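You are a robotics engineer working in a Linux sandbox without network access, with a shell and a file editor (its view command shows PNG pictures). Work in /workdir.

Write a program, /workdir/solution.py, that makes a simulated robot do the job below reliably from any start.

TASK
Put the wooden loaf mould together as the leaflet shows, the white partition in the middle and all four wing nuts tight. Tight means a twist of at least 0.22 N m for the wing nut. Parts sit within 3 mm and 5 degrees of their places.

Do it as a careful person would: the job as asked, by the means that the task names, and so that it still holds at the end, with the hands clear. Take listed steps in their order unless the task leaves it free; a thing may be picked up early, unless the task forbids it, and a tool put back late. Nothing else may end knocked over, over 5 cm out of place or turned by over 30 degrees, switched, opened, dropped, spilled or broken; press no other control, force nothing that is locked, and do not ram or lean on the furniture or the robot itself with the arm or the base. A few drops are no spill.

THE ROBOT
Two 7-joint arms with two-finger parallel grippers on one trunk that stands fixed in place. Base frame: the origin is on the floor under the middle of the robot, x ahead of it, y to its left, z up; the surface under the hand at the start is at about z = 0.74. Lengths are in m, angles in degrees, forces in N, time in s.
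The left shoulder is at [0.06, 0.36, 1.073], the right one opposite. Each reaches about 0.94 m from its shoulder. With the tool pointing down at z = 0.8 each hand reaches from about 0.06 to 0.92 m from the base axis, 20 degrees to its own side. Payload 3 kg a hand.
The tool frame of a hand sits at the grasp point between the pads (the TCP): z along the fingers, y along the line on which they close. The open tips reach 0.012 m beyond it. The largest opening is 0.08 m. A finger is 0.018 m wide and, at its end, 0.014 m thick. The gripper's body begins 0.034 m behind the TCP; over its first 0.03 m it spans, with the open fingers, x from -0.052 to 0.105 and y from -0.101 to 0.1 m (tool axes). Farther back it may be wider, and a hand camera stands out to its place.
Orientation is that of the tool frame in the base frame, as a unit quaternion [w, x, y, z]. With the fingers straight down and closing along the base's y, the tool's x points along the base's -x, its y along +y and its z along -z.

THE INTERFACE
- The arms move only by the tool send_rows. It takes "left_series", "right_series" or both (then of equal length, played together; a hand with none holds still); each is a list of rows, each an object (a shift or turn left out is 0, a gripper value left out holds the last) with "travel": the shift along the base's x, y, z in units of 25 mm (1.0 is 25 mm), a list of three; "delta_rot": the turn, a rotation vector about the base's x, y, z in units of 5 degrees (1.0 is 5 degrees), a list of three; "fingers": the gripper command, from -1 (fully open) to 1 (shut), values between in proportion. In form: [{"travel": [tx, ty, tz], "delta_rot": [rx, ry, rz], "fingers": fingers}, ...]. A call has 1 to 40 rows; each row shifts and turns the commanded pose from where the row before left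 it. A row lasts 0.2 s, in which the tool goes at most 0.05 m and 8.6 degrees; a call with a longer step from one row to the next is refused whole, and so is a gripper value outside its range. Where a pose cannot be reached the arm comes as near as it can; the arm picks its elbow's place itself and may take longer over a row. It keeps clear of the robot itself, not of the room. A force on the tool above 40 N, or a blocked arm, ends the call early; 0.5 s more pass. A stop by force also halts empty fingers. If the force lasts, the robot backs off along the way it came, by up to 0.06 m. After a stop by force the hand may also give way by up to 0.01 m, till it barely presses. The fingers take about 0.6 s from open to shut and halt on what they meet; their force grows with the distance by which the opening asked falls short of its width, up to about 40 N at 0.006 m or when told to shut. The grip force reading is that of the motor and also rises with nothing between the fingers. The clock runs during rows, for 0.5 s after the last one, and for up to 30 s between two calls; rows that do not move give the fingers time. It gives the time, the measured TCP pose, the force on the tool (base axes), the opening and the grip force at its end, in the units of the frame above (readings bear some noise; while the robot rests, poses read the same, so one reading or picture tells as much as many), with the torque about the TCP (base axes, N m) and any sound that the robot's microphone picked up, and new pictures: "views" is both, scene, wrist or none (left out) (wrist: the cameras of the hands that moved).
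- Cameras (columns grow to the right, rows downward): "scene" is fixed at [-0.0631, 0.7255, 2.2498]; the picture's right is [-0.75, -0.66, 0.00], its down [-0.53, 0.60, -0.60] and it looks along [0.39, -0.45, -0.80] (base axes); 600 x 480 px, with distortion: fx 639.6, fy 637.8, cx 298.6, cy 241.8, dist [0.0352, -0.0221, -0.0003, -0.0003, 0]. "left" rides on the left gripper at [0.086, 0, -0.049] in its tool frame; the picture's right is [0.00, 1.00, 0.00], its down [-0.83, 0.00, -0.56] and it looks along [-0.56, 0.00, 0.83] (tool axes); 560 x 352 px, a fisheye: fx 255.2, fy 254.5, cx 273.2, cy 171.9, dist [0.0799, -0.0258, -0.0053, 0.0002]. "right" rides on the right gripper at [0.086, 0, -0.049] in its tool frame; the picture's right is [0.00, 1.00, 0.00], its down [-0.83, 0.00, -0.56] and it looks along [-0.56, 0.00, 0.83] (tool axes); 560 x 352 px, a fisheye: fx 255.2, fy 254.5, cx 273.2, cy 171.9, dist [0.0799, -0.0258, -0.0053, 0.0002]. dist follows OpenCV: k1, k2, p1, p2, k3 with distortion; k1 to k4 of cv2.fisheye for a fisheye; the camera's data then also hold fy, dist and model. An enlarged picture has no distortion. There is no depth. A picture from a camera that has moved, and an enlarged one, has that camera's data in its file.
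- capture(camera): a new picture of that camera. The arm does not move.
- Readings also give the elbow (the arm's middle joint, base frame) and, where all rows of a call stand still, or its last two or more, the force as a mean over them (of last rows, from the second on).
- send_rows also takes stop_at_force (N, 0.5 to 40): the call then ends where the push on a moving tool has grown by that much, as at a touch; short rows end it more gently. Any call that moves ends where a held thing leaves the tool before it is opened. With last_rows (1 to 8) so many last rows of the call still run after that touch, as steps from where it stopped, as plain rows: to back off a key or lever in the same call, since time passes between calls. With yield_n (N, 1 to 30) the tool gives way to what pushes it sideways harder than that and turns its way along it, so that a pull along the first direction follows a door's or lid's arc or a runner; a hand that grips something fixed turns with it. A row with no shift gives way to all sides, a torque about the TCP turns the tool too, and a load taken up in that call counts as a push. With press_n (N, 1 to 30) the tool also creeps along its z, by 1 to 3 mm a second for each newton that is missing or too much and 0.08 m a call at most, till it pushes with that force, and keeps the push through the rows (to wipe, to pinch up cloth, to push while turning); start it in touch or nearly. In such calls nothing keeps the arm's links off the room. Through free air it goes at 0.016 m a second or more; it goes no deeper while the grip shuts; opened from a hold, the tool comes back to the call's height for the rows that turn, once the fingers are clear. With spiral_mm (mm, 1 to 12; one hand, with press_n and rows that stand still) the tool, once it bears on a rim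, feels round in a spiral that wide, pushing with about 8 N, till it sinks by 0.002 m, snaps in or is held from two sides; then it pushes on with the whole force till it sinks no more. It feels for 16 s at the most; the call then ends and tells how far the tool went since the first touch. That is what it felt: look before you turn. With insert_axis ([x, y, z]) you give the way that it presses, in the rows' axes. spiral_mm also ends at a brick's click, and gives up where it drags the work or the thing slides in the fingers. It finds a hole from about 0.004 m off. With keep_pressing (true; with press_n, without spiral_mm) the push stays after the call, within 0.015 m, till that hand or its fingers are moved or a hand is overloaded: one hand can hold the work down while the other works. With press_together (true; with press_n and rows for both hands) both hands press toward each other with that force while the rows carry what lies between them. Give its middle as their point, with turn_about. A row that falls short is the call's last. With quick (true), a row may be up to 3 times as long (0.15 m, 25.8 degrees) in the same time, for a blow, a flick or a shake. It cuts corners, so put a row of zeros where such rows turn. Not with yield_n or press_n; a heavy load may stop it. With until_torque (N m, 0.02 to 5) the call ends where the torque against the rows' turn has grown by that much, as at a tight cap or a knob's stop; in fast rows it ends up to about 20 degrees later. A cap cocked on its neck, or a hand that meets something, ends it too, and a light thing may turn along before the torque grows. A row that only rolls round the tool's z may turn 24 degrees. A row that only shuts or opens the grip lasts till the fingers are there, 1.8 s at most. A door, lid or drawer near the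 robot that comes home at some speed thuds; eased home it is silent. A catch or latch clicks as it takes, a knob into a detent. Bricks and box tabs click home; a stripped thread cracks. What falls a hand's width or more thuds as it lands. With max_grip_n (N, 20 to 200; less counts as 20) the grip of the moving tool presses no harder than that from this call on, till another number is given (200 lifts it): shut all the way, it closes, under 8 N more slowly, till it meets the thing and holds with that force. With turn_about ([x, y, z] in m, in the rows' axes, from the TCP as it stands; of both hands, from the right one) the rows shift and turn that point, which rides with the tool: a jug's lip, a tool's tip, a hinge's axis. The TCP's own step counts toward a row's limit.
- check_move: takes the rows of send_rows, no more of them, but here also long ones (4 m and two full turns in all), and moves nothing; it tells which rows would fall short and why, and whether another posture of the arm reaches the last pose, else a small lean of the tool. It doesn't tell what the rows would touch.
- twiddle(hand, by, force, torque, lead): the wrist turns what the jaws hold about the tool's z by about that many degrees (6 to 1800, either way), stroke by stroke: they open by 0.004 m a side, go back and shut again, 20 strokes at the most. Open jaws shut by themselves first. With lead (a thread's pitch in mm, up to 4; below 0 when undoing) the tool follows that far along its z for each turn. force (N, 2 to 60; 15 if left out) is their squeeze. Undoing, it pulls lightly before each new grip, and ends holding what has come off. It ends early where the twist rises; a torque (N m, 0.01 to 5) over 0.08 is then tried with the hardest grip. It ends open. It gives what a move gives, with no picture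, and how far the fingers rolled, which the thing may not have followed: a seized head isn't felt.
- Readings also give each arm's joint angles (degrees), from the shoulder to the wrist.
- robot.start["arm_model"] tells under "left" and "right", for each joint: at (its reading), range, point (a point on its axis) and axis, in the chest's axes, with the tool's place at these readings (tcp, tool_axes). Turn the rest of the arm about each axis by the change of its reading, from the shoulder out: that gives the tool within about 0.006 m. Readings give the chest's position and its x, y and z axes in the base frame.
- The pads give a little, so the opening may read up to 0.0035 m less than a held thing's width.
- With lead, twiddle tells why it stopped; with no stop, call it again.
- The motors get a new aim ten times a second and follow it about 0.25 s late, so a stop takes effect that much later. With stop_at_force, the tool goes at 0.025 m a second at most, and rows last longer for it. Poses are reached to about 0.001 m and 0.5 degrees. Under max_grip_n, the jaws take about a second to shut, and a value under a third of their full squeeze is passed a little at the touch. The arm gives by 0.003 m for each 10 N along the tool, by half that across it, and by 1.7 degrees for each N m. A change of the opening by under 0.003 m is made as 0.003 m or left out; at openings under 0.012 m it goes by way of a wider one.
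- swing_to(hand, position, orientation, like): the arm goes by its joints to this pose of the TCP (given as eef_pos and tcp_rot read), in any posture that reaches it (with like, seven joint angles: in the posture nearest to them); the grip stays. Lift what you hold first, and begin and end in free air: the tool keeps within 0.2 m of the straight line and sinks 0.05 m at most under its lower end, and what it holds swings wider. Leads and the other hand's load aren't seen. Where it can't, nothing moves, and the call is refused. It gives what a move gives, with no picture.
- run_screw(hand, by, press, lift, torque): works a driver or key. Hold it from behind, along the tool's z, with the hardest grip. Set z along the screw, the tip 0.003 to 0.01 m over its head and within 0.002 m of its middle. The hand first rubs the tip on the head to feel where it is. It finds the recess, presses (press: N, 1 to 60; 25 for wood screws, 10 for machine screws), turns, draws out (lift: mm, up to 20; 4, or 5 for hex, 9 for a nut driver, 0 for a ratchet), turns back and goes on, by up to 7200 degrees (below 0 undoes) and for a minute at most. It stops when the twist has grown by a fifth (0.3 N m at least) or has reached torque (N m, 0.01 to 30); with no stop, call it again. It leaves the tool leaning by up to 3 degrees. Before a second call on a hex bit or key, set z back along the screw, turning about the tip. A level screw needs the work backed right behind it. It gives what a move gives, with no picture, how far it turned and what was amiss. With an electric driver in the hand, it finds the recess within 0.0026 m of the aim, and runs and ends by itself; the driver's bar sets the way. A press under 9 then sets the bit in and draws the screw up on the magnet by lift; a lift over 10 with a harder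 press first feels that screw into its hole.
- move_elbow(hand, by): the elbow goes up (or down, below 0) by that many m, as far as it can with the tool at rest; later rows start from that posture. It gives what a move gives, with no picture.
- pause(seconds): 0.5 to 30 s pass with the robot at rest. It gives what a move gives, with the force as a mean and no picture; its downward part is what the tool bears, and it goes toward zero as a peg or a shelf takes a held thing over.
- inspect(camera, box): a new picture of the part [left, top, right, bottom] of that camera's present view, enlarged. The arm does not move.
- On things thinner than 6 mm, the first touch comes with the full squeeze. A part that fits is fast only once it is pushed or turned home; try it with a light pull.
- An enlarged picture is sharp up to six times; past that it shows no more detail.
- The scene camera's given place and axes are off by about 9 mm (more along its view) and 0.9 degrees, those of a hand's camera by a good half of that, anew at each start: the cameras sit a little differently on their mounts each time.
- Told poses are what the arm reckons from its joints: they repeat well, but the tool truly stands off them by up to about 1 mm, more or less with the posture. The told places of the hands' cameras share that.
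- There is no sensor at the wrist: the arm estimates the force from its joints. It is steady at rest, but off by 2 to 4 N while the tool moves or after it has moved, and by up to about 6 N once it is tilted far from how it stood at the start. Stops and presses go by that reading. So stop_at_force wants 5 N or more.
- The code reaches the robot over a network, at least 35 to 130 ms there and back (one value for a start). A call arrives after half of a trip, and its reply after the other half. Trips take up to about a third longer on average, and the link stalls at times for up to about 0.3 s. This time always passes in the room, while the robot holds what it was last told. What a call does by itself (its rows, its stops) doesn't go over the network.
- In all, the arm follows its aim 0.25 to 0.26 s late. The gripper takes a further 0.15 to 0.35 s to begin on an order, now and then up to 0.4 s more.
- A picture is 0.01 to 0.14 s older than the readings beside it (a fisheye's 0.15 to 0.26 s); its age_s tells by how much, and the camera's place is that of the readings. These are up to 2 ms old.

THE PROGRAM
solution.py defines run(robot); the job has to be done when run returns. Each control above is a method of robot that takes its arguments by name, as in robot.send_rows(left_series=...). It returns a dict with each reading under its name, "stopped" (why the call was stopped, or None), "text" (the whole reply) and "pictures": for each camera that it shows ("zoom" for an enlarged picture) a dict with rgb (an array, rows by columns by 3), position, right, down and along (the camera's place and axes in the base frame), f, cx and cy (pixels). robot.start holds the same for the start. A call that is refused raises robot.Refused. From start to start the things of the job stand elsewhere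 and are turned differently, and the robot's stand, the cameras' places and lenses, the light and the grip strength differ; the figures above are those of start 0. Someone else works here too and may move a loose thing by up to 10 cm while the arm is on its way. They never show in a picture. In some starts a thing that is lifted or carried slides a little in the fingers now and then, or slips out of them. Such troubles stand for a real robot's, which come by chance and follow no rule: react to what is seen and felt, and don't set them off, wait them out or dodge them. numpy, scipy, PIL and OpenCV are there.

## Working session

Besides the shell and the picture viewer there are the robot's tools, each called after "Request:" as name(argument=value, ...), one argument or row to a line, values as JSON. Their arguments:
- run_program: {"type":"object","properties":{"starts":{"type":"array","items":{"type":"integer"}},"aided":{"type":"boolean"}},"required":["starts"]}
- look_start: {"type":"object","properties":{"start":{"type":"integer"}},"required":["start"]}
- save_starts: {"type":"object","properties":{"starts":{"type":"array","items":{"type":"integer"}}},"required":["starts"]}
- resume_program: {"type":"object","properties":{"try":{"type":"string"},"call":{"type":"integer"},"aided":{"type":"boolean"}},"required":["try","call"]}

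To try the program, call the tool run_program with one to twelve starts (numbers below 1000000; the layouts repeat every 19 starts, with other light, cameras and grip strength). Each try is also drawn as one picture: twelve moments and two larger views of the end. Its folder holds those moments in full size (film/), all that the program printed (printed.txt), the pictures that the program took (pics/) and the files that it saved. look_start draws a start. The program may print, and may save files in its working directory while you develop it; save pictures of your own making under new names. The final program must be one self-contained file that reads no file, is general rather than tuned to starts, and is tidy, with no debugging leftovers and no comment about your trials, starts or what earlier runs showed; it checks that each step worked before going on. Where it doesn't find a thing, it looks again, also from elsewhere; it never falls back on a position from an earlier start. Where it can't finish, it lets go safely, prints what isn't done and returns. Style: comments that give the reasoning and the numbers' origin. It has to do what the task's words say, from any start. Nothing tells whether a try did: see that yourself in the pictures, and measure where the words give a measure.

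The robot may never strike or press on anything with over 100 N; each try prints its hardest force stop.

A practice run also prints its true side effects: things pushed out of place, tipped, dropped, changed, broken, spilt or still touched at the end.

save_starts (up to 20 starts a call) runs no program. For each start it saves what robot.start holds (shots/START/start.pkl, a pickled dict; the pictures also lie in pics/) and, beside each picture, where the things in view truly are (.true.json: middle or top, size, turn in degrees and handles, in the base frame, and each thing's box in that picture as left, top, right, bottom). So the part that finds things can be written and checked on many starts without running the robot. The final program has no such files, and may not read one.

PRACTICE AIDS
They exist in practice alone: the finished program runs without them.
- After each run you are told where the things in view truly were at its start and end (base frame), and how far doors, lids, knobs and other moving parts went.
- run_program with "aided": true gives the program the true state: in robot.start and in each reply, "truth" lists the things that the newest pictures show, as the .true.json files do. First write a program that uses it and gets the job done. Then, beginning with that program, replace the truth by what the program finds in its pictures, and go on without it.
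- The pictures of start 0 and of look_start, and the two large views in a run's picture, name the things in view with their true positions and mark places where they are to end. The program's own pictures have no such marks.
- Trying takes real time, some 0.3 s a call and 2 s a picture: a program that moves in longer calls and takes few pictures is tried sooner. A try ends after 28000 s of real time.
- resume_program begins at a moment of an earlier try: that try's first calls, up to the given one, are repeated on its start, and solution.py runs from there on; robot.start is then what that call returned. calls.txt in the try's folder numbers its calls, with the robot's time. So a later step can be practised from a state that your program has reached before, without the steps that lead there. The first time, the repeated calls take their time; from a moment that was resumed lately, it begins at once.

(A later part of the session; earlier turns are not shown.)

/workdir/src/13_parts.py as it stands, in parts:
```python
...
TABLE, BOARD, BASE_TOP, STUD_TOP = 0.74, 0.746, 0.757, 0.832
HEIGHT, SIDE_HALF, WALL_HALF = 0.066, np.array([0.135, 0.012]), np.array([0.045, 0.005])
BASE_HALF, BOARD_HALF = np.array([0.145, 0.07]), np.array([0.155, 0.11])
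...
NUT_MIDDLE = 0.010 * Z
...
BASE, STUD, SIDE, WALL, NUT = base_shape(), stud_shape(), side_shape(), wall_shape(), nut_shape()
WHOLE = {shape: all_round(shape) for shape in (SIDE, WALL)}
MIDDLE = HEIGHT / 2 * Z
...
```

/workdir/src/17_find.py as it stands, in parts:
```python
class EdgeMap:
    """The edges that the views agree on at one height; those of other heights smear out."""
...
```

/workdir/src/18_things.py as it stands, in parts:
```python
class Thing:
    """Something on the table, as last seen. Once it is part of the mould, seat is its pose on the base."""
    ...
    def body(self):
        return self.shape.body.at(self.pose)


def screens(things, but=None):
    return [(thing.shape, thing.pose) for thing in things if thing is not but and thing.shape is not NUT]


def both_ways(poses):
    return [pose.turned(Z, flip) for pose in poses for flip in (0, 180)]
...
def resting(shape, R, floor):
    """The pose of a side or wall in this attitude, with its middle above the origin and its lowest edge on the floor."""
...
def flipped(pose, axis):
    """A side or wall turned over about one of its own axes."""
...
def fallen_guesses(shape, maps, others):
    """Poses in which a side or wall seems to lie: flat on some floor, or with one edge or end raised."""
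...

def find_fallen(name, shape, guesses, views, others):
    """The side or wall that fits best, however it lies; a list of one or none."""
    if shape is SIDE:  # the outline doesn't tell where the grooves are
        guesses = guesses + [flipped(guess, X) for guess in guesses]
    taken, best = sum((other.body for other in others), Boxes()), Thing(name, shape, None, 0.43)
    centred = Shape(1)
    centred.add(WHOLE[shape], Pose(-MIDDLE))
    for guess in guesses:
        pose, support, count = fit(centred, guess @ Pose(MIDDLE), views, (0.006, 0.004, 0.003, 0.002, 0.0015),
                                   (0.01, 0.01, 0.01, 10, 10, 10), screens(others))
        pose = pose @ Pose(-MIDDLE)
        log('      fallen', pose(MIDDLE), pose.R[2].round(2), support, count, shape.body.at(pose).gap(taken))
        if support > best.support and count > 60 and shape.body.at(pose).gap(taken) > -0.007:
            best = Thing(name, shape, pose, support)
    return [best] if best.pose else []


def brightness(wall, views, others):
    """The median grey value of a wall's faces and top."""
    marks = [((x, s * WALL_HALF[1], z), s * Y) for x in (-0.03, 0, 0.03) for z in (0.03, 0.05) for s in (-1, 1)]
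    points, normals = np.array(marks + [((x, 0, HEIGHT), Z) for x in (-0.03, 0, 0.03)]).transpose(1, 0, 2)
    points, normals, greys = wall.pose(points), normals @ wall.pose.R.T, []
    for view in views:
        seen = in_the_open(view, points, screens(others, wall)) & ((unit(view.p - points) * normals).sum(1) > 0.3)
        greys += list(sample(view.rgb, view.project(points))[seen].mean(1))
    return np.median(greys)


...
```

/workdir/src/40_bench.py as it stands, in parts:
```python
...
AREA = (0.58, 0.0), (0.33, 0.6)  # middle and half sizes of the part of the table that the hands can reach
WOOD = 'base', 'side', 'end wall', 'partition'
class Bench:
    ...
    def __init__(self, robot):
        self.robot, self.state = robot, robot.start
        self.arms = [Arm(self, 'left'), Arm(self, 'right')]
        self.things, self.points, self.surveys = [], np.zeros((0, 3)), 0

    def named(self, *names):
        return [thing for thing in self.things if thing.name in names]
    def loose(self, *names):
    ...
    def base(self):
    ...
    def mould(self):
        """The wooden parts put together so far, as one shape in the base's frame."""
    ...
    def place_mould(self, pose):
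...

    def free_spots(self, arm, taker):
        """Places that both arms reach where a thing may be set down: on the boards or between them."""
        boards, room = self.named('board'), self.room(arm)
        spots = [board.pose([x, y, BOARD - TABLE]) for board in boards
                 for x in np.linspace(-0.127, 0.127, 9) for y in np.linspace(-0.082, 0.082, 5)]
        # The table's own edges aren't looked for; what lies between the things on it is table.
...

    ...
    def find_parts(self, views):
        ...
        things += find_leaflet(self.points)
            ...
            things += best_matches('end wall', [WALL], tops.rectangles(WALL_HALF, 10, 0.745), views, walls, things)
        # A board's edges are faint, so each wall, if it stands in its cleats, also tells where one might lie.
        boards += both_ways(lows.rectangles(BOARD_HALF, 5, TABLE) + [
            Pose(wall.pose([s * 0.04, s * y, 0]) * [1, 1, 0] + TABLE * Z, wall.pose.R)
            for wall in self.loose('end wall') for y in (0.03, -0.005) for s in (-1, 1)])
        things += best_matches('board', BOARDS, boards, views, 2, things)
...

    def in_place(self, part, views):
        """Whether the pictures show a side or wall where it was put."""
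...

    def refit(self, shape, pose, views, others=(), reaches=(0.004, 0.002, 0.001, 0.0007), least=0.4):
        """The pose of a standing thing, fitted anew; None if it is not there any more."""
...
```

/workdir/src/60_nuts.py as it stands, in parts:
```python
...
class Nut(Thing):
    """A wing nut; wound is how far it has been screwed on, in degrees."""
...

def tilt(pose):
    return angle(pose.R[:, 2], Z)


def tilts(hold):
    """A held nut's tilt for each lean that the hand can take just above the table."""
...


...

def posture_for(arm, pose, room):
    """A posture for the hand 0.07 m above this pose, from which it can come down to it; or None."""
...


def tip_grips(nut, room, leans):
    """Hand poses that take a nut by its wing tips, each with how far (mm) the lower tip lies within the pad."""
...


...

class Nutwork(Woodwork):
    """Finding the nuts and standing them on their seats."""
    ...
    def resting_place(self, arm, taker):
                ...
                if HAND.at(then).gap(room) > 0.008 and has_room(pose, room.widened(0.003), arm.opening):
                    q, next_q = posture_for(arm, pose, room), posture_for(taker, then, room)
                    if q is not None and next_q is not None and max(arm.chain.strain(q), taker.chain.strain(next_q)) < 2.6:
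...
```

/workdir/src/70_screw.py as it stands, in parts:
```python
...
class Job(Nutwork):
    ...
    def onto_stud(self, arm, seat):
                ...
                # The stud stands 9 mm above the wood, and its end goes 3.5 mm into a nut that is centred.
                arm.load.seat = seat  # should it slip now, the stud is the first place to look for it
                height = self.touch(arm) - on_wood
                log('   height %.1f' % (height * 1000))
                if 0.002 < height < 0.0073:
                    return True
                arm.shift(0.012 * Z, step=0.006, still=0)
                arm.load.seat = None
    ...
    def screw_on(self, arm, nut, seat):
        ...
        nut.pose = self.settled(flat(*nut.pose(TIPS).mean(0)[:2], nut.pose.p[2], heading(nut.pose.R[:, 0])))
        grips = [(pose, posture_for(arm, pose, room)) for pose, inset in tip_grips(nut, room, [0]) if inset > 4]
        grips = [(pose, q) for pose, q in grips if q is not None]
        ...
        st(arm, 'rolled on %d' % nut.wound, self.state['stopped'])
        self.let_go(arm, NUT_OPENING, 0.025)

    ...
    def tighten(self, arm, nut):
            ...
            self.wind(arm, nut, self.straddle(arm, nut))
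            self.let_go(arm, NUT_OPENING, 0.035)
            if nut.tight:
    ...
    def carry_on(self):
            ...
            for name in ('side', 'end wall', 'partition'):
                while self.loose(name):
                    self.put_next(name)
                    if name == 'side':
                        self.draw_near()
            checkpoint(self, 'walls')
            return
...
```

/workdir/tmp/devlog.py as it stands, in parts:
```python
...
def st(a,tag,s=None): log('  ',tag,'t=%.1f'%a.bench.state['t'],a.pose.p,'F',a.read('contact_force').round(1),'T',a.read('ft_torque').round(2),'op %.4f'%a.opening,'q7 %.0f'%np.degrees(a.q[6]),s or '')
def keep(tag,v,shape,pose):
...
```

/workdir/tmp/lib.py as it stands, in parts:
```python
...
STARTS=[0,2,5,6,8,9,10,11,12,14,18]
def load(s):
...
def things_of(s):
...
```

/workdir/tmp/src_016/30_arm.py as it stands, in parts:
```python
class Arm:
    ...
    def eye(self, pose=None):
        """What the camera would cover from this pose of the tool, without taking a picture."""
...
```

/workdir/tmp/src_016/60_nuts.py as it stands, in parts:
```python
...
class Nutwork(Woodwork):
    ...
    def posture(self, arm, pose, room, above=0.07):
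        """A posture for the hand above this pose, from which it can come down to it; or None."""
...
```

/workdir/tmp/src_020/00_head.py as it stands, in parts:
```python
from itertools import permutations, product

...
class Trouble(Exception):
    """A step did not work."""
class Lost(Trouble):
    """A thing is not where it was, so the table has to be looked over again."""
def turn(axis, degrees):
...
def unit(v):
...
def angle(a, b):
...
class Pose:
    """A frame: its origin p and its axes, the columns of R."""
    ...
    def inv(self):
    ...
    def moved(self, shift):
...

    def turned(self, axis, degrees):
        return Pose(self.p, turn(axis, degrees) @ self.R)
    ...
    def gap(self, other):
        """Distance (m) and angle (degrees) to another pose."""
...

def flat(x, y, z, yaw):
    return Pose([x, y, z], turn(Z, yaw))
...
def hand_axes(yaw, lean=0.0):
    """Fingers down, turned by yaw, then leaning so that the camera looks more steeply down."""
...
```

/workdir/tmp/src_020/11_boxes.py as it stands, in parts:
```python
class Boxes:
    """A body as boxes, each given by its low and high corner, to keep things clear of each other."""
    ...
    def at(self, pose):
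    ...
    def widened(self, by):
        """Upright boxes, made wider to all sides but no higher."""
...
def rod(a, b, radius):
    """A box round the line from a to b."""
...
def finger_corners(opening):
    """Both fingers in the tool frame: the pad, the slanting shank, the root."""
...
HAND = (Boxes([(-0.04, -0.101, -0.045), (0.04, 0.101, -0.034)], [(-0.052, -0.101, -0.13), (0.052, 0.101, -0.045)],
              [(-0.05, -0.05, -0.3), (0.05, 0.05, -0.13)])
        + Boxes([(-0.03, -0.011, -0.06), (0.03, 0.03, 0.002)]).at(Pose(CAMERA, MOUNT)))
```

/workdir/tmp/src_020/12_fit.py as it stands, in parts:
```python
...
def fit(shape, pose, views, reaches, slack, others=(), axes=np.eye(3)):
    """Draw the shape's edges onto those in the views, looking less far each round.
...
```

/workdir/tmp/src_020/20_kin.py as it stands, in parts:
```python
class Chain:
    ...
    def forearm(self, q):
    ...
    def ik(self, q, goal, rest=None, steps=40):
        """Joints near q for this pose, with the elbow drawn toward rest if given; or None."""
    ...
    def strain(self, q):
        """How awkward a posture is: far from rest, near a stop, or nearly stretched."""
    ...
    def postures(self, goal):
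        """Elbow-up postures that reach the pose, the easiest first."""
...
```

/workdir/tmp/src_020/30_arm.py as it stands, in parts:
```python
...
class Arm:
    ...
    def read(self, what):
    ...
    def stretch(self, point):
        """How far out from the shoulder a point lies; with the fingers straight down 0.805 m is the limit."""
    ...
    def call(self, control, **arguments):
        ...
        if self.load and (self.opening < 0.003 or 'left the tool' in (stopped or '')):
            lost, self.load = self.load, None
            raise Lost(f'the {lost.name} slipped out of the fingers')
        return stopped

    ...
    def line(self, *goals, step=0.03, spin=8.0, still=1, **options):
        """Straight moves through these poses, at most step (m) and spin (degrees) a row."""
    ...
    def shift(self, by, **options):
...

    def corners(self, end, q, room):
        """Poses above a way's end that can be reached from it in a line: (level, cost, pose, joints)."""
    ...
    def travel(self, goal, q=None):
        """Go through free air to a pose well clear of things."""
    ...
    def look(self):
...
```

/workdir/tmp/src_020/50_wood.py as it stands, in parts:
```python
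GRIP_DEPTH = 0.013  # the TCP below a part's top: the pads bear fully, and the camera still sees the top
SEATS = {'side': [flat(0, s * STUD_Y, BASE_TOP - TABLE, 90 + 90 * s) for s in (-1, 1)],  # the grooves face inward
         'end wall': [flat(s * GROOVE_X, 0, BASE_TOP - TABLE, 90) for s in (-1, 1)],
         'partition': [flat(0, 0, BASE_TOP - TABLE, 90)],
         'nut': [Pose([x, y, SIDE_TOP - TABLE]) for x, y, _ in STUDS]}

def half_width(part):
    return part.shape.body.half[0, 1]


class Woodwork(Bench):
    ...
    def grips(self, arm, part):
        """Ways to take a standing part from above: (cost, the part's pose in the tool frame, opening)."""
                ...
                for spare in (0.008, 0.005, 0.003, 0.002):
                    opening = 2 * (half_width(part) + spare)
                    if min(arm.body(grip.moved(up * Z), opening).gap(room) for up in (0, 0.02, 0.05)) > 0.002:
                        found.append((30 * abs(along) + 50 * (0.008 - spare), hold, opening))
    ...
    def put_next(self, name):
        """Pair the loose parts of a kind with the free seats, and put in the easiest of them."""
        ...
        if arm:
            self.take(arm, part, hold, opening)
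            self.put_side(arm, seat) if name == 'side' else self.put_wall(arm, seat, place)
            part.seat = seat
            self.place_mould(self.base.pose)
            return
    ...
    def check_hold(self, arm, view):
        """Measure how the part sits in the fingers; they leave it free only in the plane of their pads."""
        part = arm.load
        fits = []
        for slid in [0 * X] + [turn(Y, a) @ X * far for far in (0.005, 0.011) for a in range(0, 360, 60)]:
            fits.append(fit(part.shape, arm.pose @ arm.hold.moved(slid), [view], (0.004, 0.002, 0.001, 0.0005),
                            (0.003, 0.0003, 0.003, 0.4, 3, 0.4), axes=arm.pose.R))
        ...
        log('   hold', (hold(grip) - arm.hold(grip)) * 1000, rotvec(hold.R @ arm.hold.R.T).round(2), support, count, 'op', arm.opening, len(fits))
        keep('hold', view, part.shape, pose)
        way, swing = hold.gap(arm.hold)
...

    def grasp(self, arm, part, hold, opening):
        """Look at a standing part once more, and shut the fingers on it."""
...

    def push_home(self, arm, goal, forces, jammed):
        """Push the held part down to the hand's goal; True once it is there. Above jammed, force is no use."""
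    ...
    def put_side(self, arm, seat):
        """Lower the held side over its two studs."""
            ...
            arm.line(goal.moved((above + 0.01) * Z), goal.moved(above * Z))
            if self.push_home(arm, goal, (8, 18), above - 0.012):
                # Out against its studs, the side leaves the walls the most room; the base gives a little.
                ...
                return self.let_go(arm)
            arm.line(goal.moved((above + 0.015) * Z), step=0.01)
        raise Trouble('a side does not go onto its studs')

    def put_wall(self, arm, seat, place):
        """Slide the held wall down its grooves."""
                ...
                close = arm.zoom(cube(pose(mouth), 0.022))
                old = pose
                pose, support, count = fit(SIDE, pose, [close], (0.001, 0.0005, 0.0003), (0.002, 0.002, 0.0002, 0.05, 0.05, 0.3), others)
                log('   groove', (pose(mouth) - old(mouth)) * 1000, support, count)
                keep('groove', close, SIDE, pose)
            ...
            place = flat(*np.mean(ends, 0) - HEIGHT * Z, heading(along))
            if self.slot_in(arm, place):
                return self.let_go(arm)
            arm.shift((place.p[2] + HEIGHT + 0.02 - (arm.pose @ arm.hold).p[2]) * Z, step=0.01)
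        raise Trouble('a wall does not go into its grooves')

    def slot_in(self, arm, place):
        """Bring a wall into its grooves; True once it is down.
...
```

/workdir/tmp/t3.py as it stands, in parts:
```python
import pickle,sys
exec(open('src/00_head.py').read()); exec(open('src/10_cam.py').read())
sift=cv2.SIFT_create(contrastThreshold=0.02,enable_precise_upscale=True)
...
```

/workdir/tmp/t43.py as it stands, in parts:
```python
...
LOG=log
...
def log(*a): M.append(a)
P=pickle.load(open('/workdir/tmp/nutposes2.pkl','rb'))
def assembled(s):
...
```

```bash
cd /workdir; python3 - <<'EOF'
p='src/00_head.py'; s=open(p).read()
s=s.replace('''def flat(x, y, z, yaw):''','''def tilt(pose):
    return angle(pose.R[:, 2], Z)


def flat(x, y, z, yaw):''')
s=s.replace('''    def turned(self, axis, degrees):''','''    def back(self, way):
        """Drawn back along its own z, as a hand from its grip."""
        return self.moved(-way * self.R[:, 2])

    def turned(self, axis, degrees):''')
open(p,'w').write(s)

p='src/60_nuts.py'; s=open(p).read()
a=s.index('def tilt(pose):'); b=s.index('def tilts(hold):'); s=s[:a]+s[b:]
a=s.index('def posture_for(arm, pose, room):'); b=s.index('def tip_grips('); s=s[:a]+s[b:]
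s=s.replace('posture_for(arm, pose, room), posture_for(taker, then, room)','arm.posture(pose, room), taker.posture(then, room)').replace('posture_for(arm, pose, room)','arm.posture(pose, room)')
s=s.replace('class Nutwork(Woodwork):','class Nutwork(Righting):')
open(p,'w').write(s)
p='src/70_screw.py'; s=open(p).read()
s=s.replace('posture_for(arm, pose, room)','arm.posture(pose, room)')
s=s.replace('''                while self.loose(name):
                    self.put_next(name)
''','''                while self.loose(name):
                    for part in self.loose(name):
                        self.stand_up(part)
                    self.put_next(name)
''')
open(p,'w').write(s)

p='src/30_arm.py'; s=open(p).read()
s=s.replace('''    def corners(self, end, q, room):''','''    def posture(self, pose, room, start=None):
        """A posture at the start (0.07 m above, if not given) from which the hand can come to this pose; or None."""
        for q in self.chain.postures(start or pose.moved(0.07 * Z)):
            low = self.chain.ik(q, pose)
            if low is not None and self.chain.forearm(low).gap(room) > 0:
                return q
        return None

    def corners(self, end, q, room):''')
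s=s.replace('''            lost, self.load = self.load, None
''','''            lost, self.load = self.load, None
            lost.pose = Pose(lost.pose.p, self.pose.R @ self.hold.R)  # where it came from, and how it fell
''')
open(p,'w').write(s)

p='src/18_things.py'; s=open(p).read()
s=s.replace('''        return self.shape.body.at(self.pose)

''','''        return self.shape.body.at(self.pose)

    @property
    def outline(self):
        """The edges to look for in a side or wall."""
        return self.shape if tilt(self.pose) < 10 else WHOLE[self.shape]

''',1)
s=s.replace('''def brightness(''','''def way_up(part, before):
    """A fallen part's pose, with its top where it most likely was. It hardly turns about the upright as it
    falls, and it topples the way that it was carried."""
    poses = [part.pose, flipped(part.pose, Y)]
    poses += [flipped(pose, X) for pose in poses if part.shape is WALL]
    carried = unit(part.pose(MIDDLE) - before(MIDDLE))
    return max((pose for pose in poses if tilt(pose) < 115),
               key=lambda pose: np.trace(before.R.T @ pose.R) + 0.5 * pose.R[:, 2] @ carried)


def brightness(''')
open(p,'w').write(s)

p='src/40_bench.py'; s=open(p).read()
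s=s.replace('''        self.things, self.points, self.surveys = [], np.zeros((0, 3)), 0
''','''        self.things, self.points, self.surveys = [], np.zeros((0, 3)), 0
        self.handled = None  # the side or wall that was taken last
''')
s=s.replace('''        # A board's edges are faint,''','''        if len(self.named(*WOOD)) < 6 and self.handled:
            self.find_fallen(views)
        # A board's edges are faint,''')
s=s.replace('''            for wall in self.loose('end wall') for y in''','''            for wall in self.loose('end wall') if tilt(wall.pose) < 10 for y in''')
s=s.replace('''    def in_place(self, part, views):''','''    def find_fallen(self, views):
        """Find the sides and walls that don't stand any more."""
        maps = [EdgeMap(views, height, *AREA) for height in np.arange(0.749, 0.845, 0.0075)]
        for name, shape, count in (('side', SIDE, 2), ('end wall', WALL, 3)):
            for _ in range(count - sum(thing.shape is shape for thing in self.things)):
                guesses = fallen_guesses(shape, maps, self.things) + [self.handled.pose]
                for part in best_fallen(name, shape, guesses, views, self.things):
                    part.pose = way_up(part, self.handled.pose)
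                    log('FALLEN', name, part.pose(MIDDLE), part.pose.R[2].round(2), part.support)
                    self.things.append(part)

    def in_place(self, part, views):''')
open(p,'w').write(s)
s=open('src/18_things.py').read().replace('def find_fallen(name','def best_fallen(name'); open('src/18_things.py','w').write(s)

p='src/50_wood.py'; s=open(p).read()
s=s.replace('''def half_width(part):
    return part.shape.body.half[0, 1]
''','''def width(part, hold):
    """What lies between the fingers of a part held so."""
    return 2 * np.abs(hold.R[1]) @ part.shape.body.half[0]
''')
s=s.replace('opening = 2 * (half_width(part) + spare)','opening = width(part, hold) + 2 * spare')
s=s.replace('min(arm.body(grip.moved(up * Z), opening).gap(room) for up in (0, 0.02, 0.05))','min(arm.body(grip.back(way), opening).gap(room) for way in (0, 0.02, 0.05))')
s=s.replace("fits.append(fit(part.shape, arm.pose @ arm.hold.moved(slid)","fits.append(fit(part.outline, arm.pose @ arm.hold.moved(slid)")
s=s.replace("        part = arm.load\n        fits = []\n","        part, fits = arm.load, []\n        part.pose = arm.pose @ arm.hold\n")
s=s.replace("keep('hold', view, part.shape, pose)","keep('hold', view, part.outline, pose)")
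a=s.index('    def grasp(self, arm, part, hold, opening):'); b=s.index('    def push_home(')
s=s[:a]+'''    def grasp(self, arm, part, hold, opening, q=None):
        """Look at a part once more, and shut the fingers on it."""
        arm.travel((part.pose @ hold.inv()).back(0.09), q)
        arm.fingers(0.08)
        pose = self.refit(part.outline, part.pose, [arm.look()], screens(self.things, part))
        if not pose:
            raise Lost(f'the {part.name} has been moved')
        part.pose = pose
        grip = pose @ hold.inv()
        arm.fingers(opening)
        arm.line(grip.back(GRIP_DEPTH + 0.018), step=0.02, still=0)
        if arm.line(grip, step=0.005, stop_at_force=10) and arm.pose.gap(grip)[0] > 0.003:
            raise Lost(f'the fingers met something on the way to the {part.name}')
        arm.fingers(0, max_grip_n=200)
        st(arm, 'shut')
        if abs(arm.opening - width(part, hold)) > 0.004:
            raise Lost(f'the {part.name} was missed')

    def take(self, arm, part, hold, opening, q=None):
        """Lift a part clear of the cleats."""
        self.handled = part
        self.grasp(arm, part, hold, opening, q)
        arm.load, arm.hold = part, hold
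        arm.shift(0.035 * Z, step=0.01)
        self.check_hold(arm, arm.look())

    def let_go(self, arm, opening=None, away=0.06 * Z):
        arm.load = None
        arm.fingers(opening or arm.opening + 0.012)
        arm.shift(away, step=0.015)

'''+s[b:]
s=s.replace('''            self.take(arm, part, hold, opening)
            self.put_side(arm, seat) if name == 'side' else self.put_wall(arm, seat, place)
            part.seat = seat
''','''            self.take(arm, part, hold, opening)
            self.put_side(arm, seat) if name == 'side' else self.put_wall(arm, seat, place)
''')
s=s.replace('''            if self.push_home(arm, goal, (8, 18), above - 0.012):''','''            arm.load.seat = seat  # should it slip now, its seat is the first place to look for it
            if self.push_home(arm, goal, (8, 18), above - 0.012):''')
s=s.replace('''            arm.line(goal.moved((above + 0.015) * Z), step=0.01)
''','''            arm.line(goal.moved((above + 0.015) * Z), step=0.01)
            arm.load.seat = None
''')
s=s.replace('''            if self.slot_in(arm, place):
                return self.let_go(arm)
            arm.shift((place.p[2] + HEIGHT + 0.02 - (arm.pose @ arm.hold).p[2]) * Z, step=0.01)
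''','''            arm.load.seat = seat
            if self.slot_in(arm, place):
                return self.let_go(arm)
            arm.shift((place.p[2] + HEIGHT + 0.02 - (arm.pose @ arm.hold).p[2]) * Z, step=0.01)
            arm.load.seat = None
''')
s=s.replace('''                old = pose
''','').replace("log('   groove', (pose(mouth) - old(mouth)) * 1000, support, count)","log('   groove', support, count)")
open(p,'w').write(s)
s=open('src/70_screw.py').read().replace('NUT_OPENING, 0.025)','NUT_OPENING, 0.025 * Z)').replace('NUT_OPENING, 0.035)','NUT_OPENING, 0.035 * Z)'); open('src/70_screw.py','w').write(s)

open('src/55_right.py','w').write('''

def holds(part):
    """Ways to hold a fallen part, each with a cost: by its faces at its top or, if it lies flat, across its height."""
    half, found = part.shape.body.half[0], []
    for face in (0, np.sign(part.pose.R[2, 1])):
        frame, top = Pose(MIDDLE, turn(X, -90 * face)), half[1 if face else 2]
        for yaw, lean, along, short in product((0, 180), range(-48, 49, 12), (0, 15, -15, 30, -30), (0, 3, 8)):
            # The pads' lowest corner goes 25 mm deep, or nearly through the part, or so many mm less.
            depth = min(0.025, 2 * top - 0.0007) - short / 1000
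            corner = np.abs(hand_axes(0, lean)[2]) @ [0.009, 0, 0.0124]
            hold = (frame @ Pose([along / 1000, 0, top - depth + corner], hand_axes(yaw, lean))).inv()
            if depth > 0.006 and HAND.gap(part.shape.body.at(hold)) > 0.004:
                hands = [pose.R @ hold.R.T for pose in (part.pose, stance(part, hold))]
                leans = [angle(R[:, 2], -Z) for R in hands]
                if max(leans) < 85:
                    cost = sum((a / 45) ** 2 for a in leans) + 4 * abs(face) + 0.1 * short + 0.1 * abs(along) * half[0]
                    found.append((cost, hold))
    return sorted(found, key=lambda f: f[0])


def stance(part, hold):
    """How a part held so is set down at the origin: upright or, if a finger lies under its foot, on its end."""
    ways = [turn(Y, 90), turn(Y, -90)] if abs(hold.R[1, 2]) > 0.7 else [np.eye(3)]
    return resting(part.shape, min(ways, key=lambda R: (R @ hold.R.T)[2, 2]), 0)


def reaches(arm, pose, opening, room, start):
    """An easy posture in which the hand gets from the start to this pose and back along its fingers; or None."""
    fingers = Boxes(*finger_corners(opening))
    if (fingers.at(pose).gap(room) > -0.0002 and HAND.at(pose).gap(room) > 0.004
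            and all((HAND + fingers).at(pose.back(way)).gap(room) > 0.001 for way in (0.006, 0.03, 0.06, 0.09))):
        q = arm.posture(pose, room, start)
        if q is not None and arm.chain.strain(q) < 2.8:
            return q
    return None


class Righting(Woodwork):
    """Standing a fallen side or wall up again.

    The jaws span its height but not its length. So one that lies flat is taken across its height and stood on
    its end; from there it is taken by its faces and stood on its foot.
    """
    def picks(self, arm, part):
        """The ways in which an arm can take a fallen part, the best first: (hold, opening, posture)."""
        room, floor = self.room(arm, part).widened(0.0015), Boxes([(-1, -1, -1), (1, 1, 0)])
        for _, hold in holds(part):
            grip = part.pose @ hold.inv()
            if HAND.at(stance(part, hold) @ hold.inv()).gap(floor) > 0.015:
                for spare in (0.014, 0.007):
                    q = reaches(arm, grip, width(part, hold) + spare, room, grip.back(0.09))
                    if q is not None:
                        yield hold, width(part, hold) + spare, q
                        break

    def standing_place(self, arm, part, hold, taker):
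        """A pose and posture to set a part down in the open, where the taker can take it; or None."""
        room, pose = self.room(arm, part), stance(part, hold)
        tall = sum((thing.body for thing in self.things if thing is not part and thing.name != 'board'), Boxes())
        spots = sorted(self.free_spots(arm, taker, part), key=lambda spot: np.linalg.norm(spot - part.pose.p)
                       - 3 * rod(spot, spot + 0.1 * Z, 0.001).gap(tall, 0.12))
        for spot in spots[:40]:
            found = []
            for yaw in range(0, 360, 30):
                there = Thing(part.name, part.shape, flat(*spot, yaw) @ pose)
                hand = there.pose @ hold.inv()
                if there.body.at(Pose(0.001 * Z)).gap(room.widened(0.01)) > 0:
                    q = reaches(arm, hand, width(part, hold) + 0.012, room.widened(0.005), hand.moved(0.05 * Z))
                    if q is not None:
                        found.append((arm.chain.strain(q) + 0.1 * abs(q[6] - arm.q[6]), there, q))
            for _, there, q in sorted(found, key=lambda f: f[0]):
                was, part.pose = part.pose, there.pose
                follows = self.grips(taker, part) if tilt(part.pose) < 10 else next(self.picks(taker, part), None)
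                part.pose = was
                if follows:
                    return there.pose, q
        return None

    def put_aside(self, arm, taker):
        """Stand the held part on a free spot."""
        part = arm.load
        found = self.standing_place(arm, part, arm.hold, taker)
        if not found:
            raise Trouble(f'there is no place to put the {part.name} down')
        place, q = found
        log('   aside', place(MIDDLE), 'lean %.0f' % angle((place @ arm.hold.inv()).R[:, 2], -Z), np.degrees(q).round())
        arm.travel((place @ arm.hold.inv()).moved(0.05 * Z), q)
        self.check_hold(arm, arm.look())
        hand = place @ arm.hold.inv()
        arm.line(hand.moved(0.015 * Z), step=0.012)
        arm.line(hand.moved(-0.006 * Z), step=0.003, stop_at_force=7)
        st(arm, 'stood %.1f' % ((arm.pose.p - hand.p)[2] * 1000))
        part.pose = place
        self.let_go(arm, away=-0.07 * arm.aim.R[:, 2])

    def stand_up(self, part):
        """Bring a part onto its foot, unless it stands well enough to be taken as it is."""
        for _ in range(4):
            if tilt(part.pose) < 25 and any(self.grips(arm, part) for arm in self.arms):
                return
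            arms = sorted(self.arms, key=lambda arm: abs(arm.stretch(part.pose(MIDDLE)) - 0.55))
            ways = ((arm, *way) for arm in arms for way in islice(self.picks(arm, part), 6)
                    if self.standing_place(arm, part, way[0], arm))
            arm, *way = next(ways, [None])
            if not arm:
                raise Trouble(f'no hand can take the {part.name}')
            log('STAND', part.name, arm.name, 'lean %.0f' % angle((part.pose @ way[0].inv()).R[:, 2], -Z), way[0].inv().p, way[1], np.degrees(way[2]).round())
            self.take(arm, part, *way)
            self.put_aside(arm, arm)
        raise Trouble(f'the {part.name} does not stay on its foot')
''')
s=open('src/00_head.py').read().replace('from itertools import permutations','from itertools import islice, permutations'); open('src/00_head.py','w').write(s)
s=open('src/40_bench.py').read().replace('def free_spots(self, arm, taker):','def free_spots(self, arm, taker, *but):').replace("boards, room = self.named('board'), self.room(arm)","boards, room = self.named('board'), self.room(arm, *but)"); open('src/40_bench.py','w').write(s)
EOF
cat > tmp/t53.py <<'EOF'
exec(open('/workdir/tmp/t43.py').read().split("if __name__")[0])
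# offline: parts lying flat at random places; plan both steps
rng=np.random.default_rng(int(sys.argv[1]) if len(sys.argv)>1 else 0)
def world(s,name):
    j=assembled(s); j.handled=None
    if name=='side':
        W=things_of(s); j.things=[t for t in j.things if t.name in('board','leaflet','base')]+[t for t in W if t.name in('end wall','partition')]
        t=Thing('side',SIDE,None); t.seat=SEATS['side'][rng.integers(2)]; j.things.append(t); j.place_mould(j.base.pose)
    else: j.things=[t for t in j.things if t.name!='partition']
    j.things+=[Nut(p+R@NUT_MIDDLE) for p,R in P[s]]
    return j
def drop(j,name):
    shape=SIDE if name=='side' else WALL
    for _ in range(1000):
        b=j.named('board')[rng.integers(2)]; t=rng.uniform(0,0.8)
        c=b.pose.p*(1-t)+j.base.pose.p*t+rng.normal(size=3)*0.04
        on=(np.abs(b.pose.inv()(c)[:2])<BOARD_HALF).all()
        pose=flat(*c[:2],0,rng.uniform(0,360))@resting(shape,turn(X,rng.choice([90,-90])),BOARD if on else TABLE)
        part=Thing(name,shape,pose)
        if part.body.gap(j.room(j.arms[0]))>-1e-4: return part
def plan(j,part):
    arms = sorted(j.arms, key=lambda arm: abs(arm.stretch(part.pose(MIDDLE)) - 0.55))
    for arm in arms:
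        for way in islice(j.picks(arm,part),6):
            f=j.standing_place(arm,part,way[0],arm)
            if f: return arm,way,f
if __name__=='__main__':
  for s in STARTS:
    for name in ('partition','side'):
        j=world(s,name); part=drop(j,name)
        if not part: continue
        j.things.append(part); msg='%d %s gap %.3f'%(s,name,part.body.gap(j.mould().body.at(j.base.pose),0.2))
        for k in range(2):
            t0=time.time(); r=plan(j,part)
            if not r: msg+=' | NONE picks %s %.0fs'%([len(list(j.picks(a,part))) for a in j.arms],time.time()-t0); break
            arm,(hold,op,q),(place,q2)=r
            ln=lambda p:angle((p@hold.inv()).R[:,2],-Z)*np.sign((p@hold.inv()).R[2,0])
            msg+=' | %s lean %.0f->%.0f at %s str %.1f %.1f d %.2f %.0fs'%(arm.name[0],ln(part.pose),ln(place),(hold.inv().p*1000).round(),arm.chain.strain(q),arm.chain.strain(q2),np.linalg.norm((place(MIDDLE)-part.pose(MIDDLE))[:2]),time.time()-t0)
            part.pose=place
        LOG(msg)
EOF
timeout 560 python3 tmp/t53.py
```

```text
0 partition gap 0.064 | r lean 36->-54 at [ 30. -11.  33.] str 1.9 1.4 d 0.03 3s | r lean -42->48 at [15.  0. 56.] str 2.2 1.2 d 0.05 0s
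0 side gap 0.028 | NONE picks [0, 0] 1s
2 partition gap 0.041 | r lean 36->-54 at [ 30. -11.  33.] str 2.1 1.0 d 0.06 0s | r lean -42->48 at [15.  0. 56.] str 2.7 0.9 d 0.00 0s
5 partition gap 0.044 | NONE picks [0, 0] 1s
5 side gap 0.012 | NONE picks [0, 0] 1s
6 partition gap 0.099 | l lean 48->-42 at [ 15. -11.  33.] str 1.6 1.3 d 0.03 3s | l lean 42->-48 at [15.  0. 59.] str 2.0 1.2 d 0.00 0s
6 side gap 0.010 | l lean 24->-66 at [-0.  4. 33.] str 1.0 2.0 d 0.03 0s | l lean -66->24 at [-0.  0. 56.] str 1.9 1.0 d 0.00 0s
8 partition gap 0.066 | r lean 36->-54 at [ 30. -11.  33.] str 1.3 1.1 d 0.07 3s | r lean -42->48 at [15.  0. 56.] str 1.9 1.0 d 0.00 0s
8 side gap 0.059 | NONE picks [0, 0] 1s
9 partition gap 0.026 | r lean 36->-54 at [-30. -11.  33.] str 2.0 1.6 d 0.04 1s | r lean -42->48 at [-15.  -0.  56.] str 2.0 1.4 d 0.03 0s
9 side gap 0.044 | NONE picks [0, 0] 1s
10 partition gap 0.059 | NONE picks [0, 0] 1s
10 side gap 0.059 | l lean 36->-54 at [ 15. -12.  33.] str 2.5 0.9 d 0.13 0s | l lean -66->24 at [15.  0. 56.] str 2.4 0.5 d 0.00 0s
11 partition gap 0.051 | NONE picks [0, 0] 1s
11 side gap 0.019 | l lean 24->-66 at [-0.  4. 33.] str 2.1 1.1 d 0.10 1s | l lean -78->12 at [-0.  0. 55.] str 2.7 0.6 d 0.08 4s
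12 partition gap 0.072 | NONE picks [0, 0] 1s
12 side gap 0.026 | NONE picks [0, 0] 1s
14 partition gap 0.148 | r lean 48->-42 at [15. 11. 33.] str 2.3 0.9 d 0.05 0s | r lean -42->48 at [15.  0. 56.] str 1.7 1.0 d 0.00 0s
14 side gap 0.063 | r lean 36->-54 at [-30. -12.  33.] str 1.5 1.2 d 0.10 2s | r lean -66->24 at [ 0. -0. 56.] str 2.5 0.5 d 0.07 0s
18 partition gap 0.050 | l lean -24->66 at [  0. -11.  33.] str 1.2 2.2 d 0.09 1s | l lean -42->48 at [-15.  -0.  56.] str 2.3 1.6 d 0.00 0s
```

```bash
cd /workdir; wc -l src/*.py tmp/devlog.py tmp/mk.sh tmp/resume.py; cat tmp/mk.sh; cat tmp/devlog.py; cat src/00_head.py src/10_cam.py
```

```text
    96 src/00_head.py
    93 src/10_cam.py
    52 src/11_boxes.py
   165 src/12_fit.py
   121 src/13_parts.py
    83 src/15_cal.py
    82 src/16_nutfind.py
    67 src/17_find.py
   120 src/18_things.py
    64 src/20_kin.py
   204 src/30_arm.py
   178 src/40_bench.py
   235 src/50_wood.py
   111 src/55_right.py
   267 src/60_nuts.py
   266 src/70_screw.py
    27 tmp/devlog.py
     2 tmp/mk.sh
    15 tmp/resume.py
  2248 total
#!/bin/bash
cd /workdir; cat src/[0-9]*.py tmp/devlog.py $1 > solution.py; python3 -m py_compile solution.py


import pickle, time, traceback
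_LOG=open('log.txt','w'); _T0=time.time(); _K=[0]
def log(*a):
    _LOG.write(' '.join((np.array2string(np.round(x,4),separator=',',suppress_small=True) if isinstance(x,np.ndarray) else ('%.4g'%x if isinstance(x,float) else str(x))) for x in a)+'\n'); _LOG.flush()
def dump(name,obj): pickle.dump(obj,open(name+'.pkl','wb'))
def pk(v): return (v.pic,v.tool.p,v.opening)
def st(a,tag,s=None): log('  ',tag,'t=%.1f'%a.bench.state['t'],a.pose.p,'F',a.read('contact_force').round(1),'T',a.read('ft_torque').round(2),'op %.4f'%a.opening,'q7 %.0f'%np.degrees(a.q[6]),s or '')
def keep(tag,v,shape,pose):
    k=2 if v.model=='fisheye' else 1
    img=cv2.resize(v.rgb,None,fx=k,fy=k,interpolation=cv2.INTER_CUBIC)
    P=pose(shape.seen_from(pose.inv()(v.p))[0]); P=P[in_the_open(v,P)] if len(P) else P
    for u in v.project(P): cv2.circle(img,(int(((u[0]+.5)*k-.5)*16),int(((u[1]+.5)*k-.5)*16)),20,(0,255,0),-1,cv2.LINE_AA,4)
    _K[0]+=1; cv2.imwrite('k%03d_%s.jpg'%(_K[0],tag),img[...,::-1]); log('   [k%03d]'%_K[0])
KINDS=[BASE,SIDE,WALL]+BOARDS+[NUT,LUMP]
def checkpoint(j,name):
    def seat(t): return None if not t.seat else (0 if t.name=='base' else 1+[s is t.seat for s in SEATS[t.name]].index(True))
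    d=dict(t=j.state['t'],things=[(t.name,KINDS.index(t.shape) if t.shape in KINDS else (t.shape.body.middle,t.shape.body.half),t.pose.p,t.pose.R,seat(t),(t.support,t.wound,t.tight) if t.name=='nut' else None) for t in j.things],
           arms=[(a.fix,a.parked) for a in j.arms],start={k:v for k,v in j.robot.start.items()},points=j.points,surveys=j.surveys,drawn=j.drawn)
    dump(name,d); log('CHECKPOINT',name,'t',j.state['t'])

_TROUBLES=[0]; MAX_TROUBLES=3; MAX_T=2600
def guard(job):
    _TROUBLES[0]+=1
    if _TROUBLES[0]>=MAX_TROUBLES or job.state['t']>MAX_T: raise SystemError('dev guard')
    return 'TROUBLE %d t %.0f'%(_TROUBLES[0],job.state['t'])
from itertools import islice, permutations, product

import cv2
import numpy as np
from scipy.optimize import least_squares
from scipy.spatial.transform import Rotation as Rot

cv2.setNumThreads(1)
X, Y, Z = np.eye(3)
DOWN = np.diag([-1.0, 1.0, -1.0])       # fingers straight down, closing along the base's y
CAMERA = np.array([0.086, 0.0, -0.049])  # the hand camera's place in the tool frame
CAMERA_LEAN = 34.2                      # it looks this far off the tool's z, toward the fingers


class Trouble(Exception):
    """A step did not work."""


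class Lost(Trouble):
    """A thing is not where it was, so the table has to be looked over again."""


def turn(axis, degrees):
    return Rot.from_rotvec(np.radians(degrees) * unit(np.asarray(axis, float))).as_matrix()


def unit(v):
    return v / (np.linalg.norm(v, axis=-1, keepdims=True) + 1e-12)


def rotvec(R):
    """A rotation as a vector in degrees."""
    return np.degrees(Rot.from_matrix(R).as_rotvec())


def angle(a, b):
    return np.degrees(np.arccos(np.clip(unit(a) @ unit(b), -1, 1)))


def heading(v):
    return np.degrees(np.arctan2(v[1], v[0]))


class Pose:
    """A frame: its origin p and its axes, the columns of R."""
    def __init__(self, p=(0, 0, 0), R=np.eye(3)):
        self.p, self.R = np.array(p, float), np.array(R, float)

    def __matmul__(self, other):
        return Pose(self.p + self.R @ other.p, self.R @ other.R)

    def __call__(self, points):
        return np.asarray(points) @ self.R.T + self.p

    def inv(self):
        return Pose(-self.R.T @ self.p, self.R.T)

    def moved(self, shift):
        return Pose(self.p + shift, self.R)

    def back(self, way):
        """Drawn back along its own z, as a hand from its grip."""
        return self.moved(-way * self.R[:, 2])

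    def turned(self, axis, degrees):
        return Pose(self.p, turn(axis, degrees) @ self.R)

    def toward(self, other, share):
        step = Rot.from_rotvec(np.radians(rotvec(other.R @ self.R.T)) * share).as_matrix()
        return Pose(self.p + share * (other.p - self.p), step @ self.R)

    def gap(self, other):
        """Distance (m) and angle (degrees) to another pose."""
        return np.linalg.norm(other.p - self.p), np.linalg.norm(rotvec(other.R @ self.R.T))


def tilt(pose):
    return angle(pose.R[:, 2], Z)


def flat(x, y, z, yaw):
    return Pose([x, y, z], turn(Z, yaw))


def facing(point, eye):
    """A frame at the point with its z toward the eye."""
    z = unit(eye - point)
    x = unit(np.cross(Y if abs(z[1]) < 0.9 else X, z))
    return Pose(point, np.array([x, np.cross(z, x), z]).T)


def hand_axes(yaw, lean=0.0):
    """Fingers down, turned by yaw, then leaning so that the camera looks more steeply down."""
    return turn(Z, yaw) @ turn(Y, lean) @ DOWN


MOUNT = turn(Y, -CAMERA_LEAN) @ np.array([Y, -X, Z]).T  # the camera's axes in the tool frame


class View:
    """One picture with its camera's pose, corrected by the mount's measured error."""
    def __init__(self, pic, fix=np.zeros(6), tcp=None, opening=None):
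        self.pic, self.opening, self.tool = pic, opening, None
        self.rgb = np.ascontiguousarray(pic['rgb'])
        self.h, self.w = self.rgb.shape[:2]
        self.f = np.array([pic['f'], pic.get('fy', pic['f'])], float)
        self.c = np.array([pic['cx'], pic['cy']]) - 0.5  # told from the picture's corner, not its first pixel
        self.model = pic.get('model')
        self.k = np.array(pic.get('dist', np.zeros(5)), float)
        u, _, vt = np.linalg.svd(np.array([pic['right'], pic['down'], pic['along']], float).T)
        self.told = np.array(pic['position'], float), u @ vt
        if tcp is not None:
            # The told place and the told TCP differ by up to 1 mm; moves go by the TCP, so it rules.
            self.tool = Pose(tcp, u @ vt @ MOUNT.T)
            self.told = self.tool(CAMERA), u @ vt
        self.blurred = {}
        self.correct(fix)

    def correct(self, fix):
        p, R = self.told
        self.p, self.R = p + R @ fix[:3], R @ Rot.from_rotvec(fix[3:]).as_matrix()
        return self

    def pixel(self, v):
        """Pixels of points given in the camera's own axes."""
        x, y, z = v[..., 0], v[..., 1], v[..., 2]
        k = self.k
        if self.model == 'fisheye':
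            r = np.hypot(x, y) + 1e-12
            t = np.arctan2(r, z)
            t2 = np.minimum(t, 1.3) ** 2
            s = t * (1 + t2 * (k[0] + t2 * (k[1] + t2 * (k[2] + t2 * k[3])))) / r
        else:
            s = 1 / np.maximum(z, 1e-4)
            if self.model == 'radial':
                r2 = np.minimum((x * x + y * y) * s * s, 1.0)
                s = s * (1 + r2 * (k[0] + r2 * k[1]))
        return np.stack([x * s * self.f[0] + self.c[0], y * s * self.f[1] + self.c[1]], -1)

    def project(self, X):
        return self.pixel((np.asarray(X) - self.p) @ self.R)

    def bearing(self, uv):
        """Unit rays of pixels in the camera's own axes."""
        m = (np.asarray(uv, float) - self.c) / self.f
        r = np.linalg.norm(m, axis=-1, keepdims=True) + 1e-12
        k = self.k
        if self.model == 'fisheye':
            t = r.copy()
            for _ in range(8):
                t2 = np.minimum(t, 1.3) ** 2
                t = r / (1 + t2 * (k[0] + t2 * (k[1] + t2 * (k[2] + t2 * k[3]))))
        else:
            t = r.copy()
            if self.model == 'radial':
                for _ in range(5):
                    t = r / (1 + t * t * (k[0] + t * t * k[1]))
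            t = np.arctan(t)
        return np.concatenate([m / r * np.sin(t), np.cos(t)], -1)

    def ray(self, uv):
        return self.bearing(uv) @ self.R.T

    def on_plane(self, uv, z):
        d = self.ray(uv)
        return self.p + d * ((z - self.p[2]) / d[..., 2:])

    def inside(self, points):
        """Which points lie in the picture, within the lens circle and short of the hand's body."""
        v = (points - self.p) @ self.R
        uv = self.pixel(v)
        ok = (uv > 3).all(-1) & (uv < [self.w - 4, self.h - 4]).all(-1)
        return ok & (unit(v)[..., 2] > 0.47) & (v[..., 1] < 0.72 * v[..., 2])

    def tones(self, blur):
        """Log colours, in which an edge is as strong in shade as in light; blur in px."""
        blur = 0.8 * 2 ** int(np.clip(np.round(np.log2(blur / 0.8)), 0, 3))
        if blur not in self.blurred:
            self.blurred[blur] = cv2.GaussianBlur(np.log(self.rgb + np.float32(20)), (0, 0), blur)
        return self.blurred[blur], blur


def sample(image, uv):
    """An image's values at these pixels, of any array shape."""
    grid = uv.reshape(-1, uv.shape[-2], 2).astype(np.float32)
    values = cv2.remap(image, grid, None, cv2.INTER_LINEAR, borderMode=cv2.BORDER_REPLICATE)
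    return values.reshape(uv.shape[:-1] + image.shape[2:])
```

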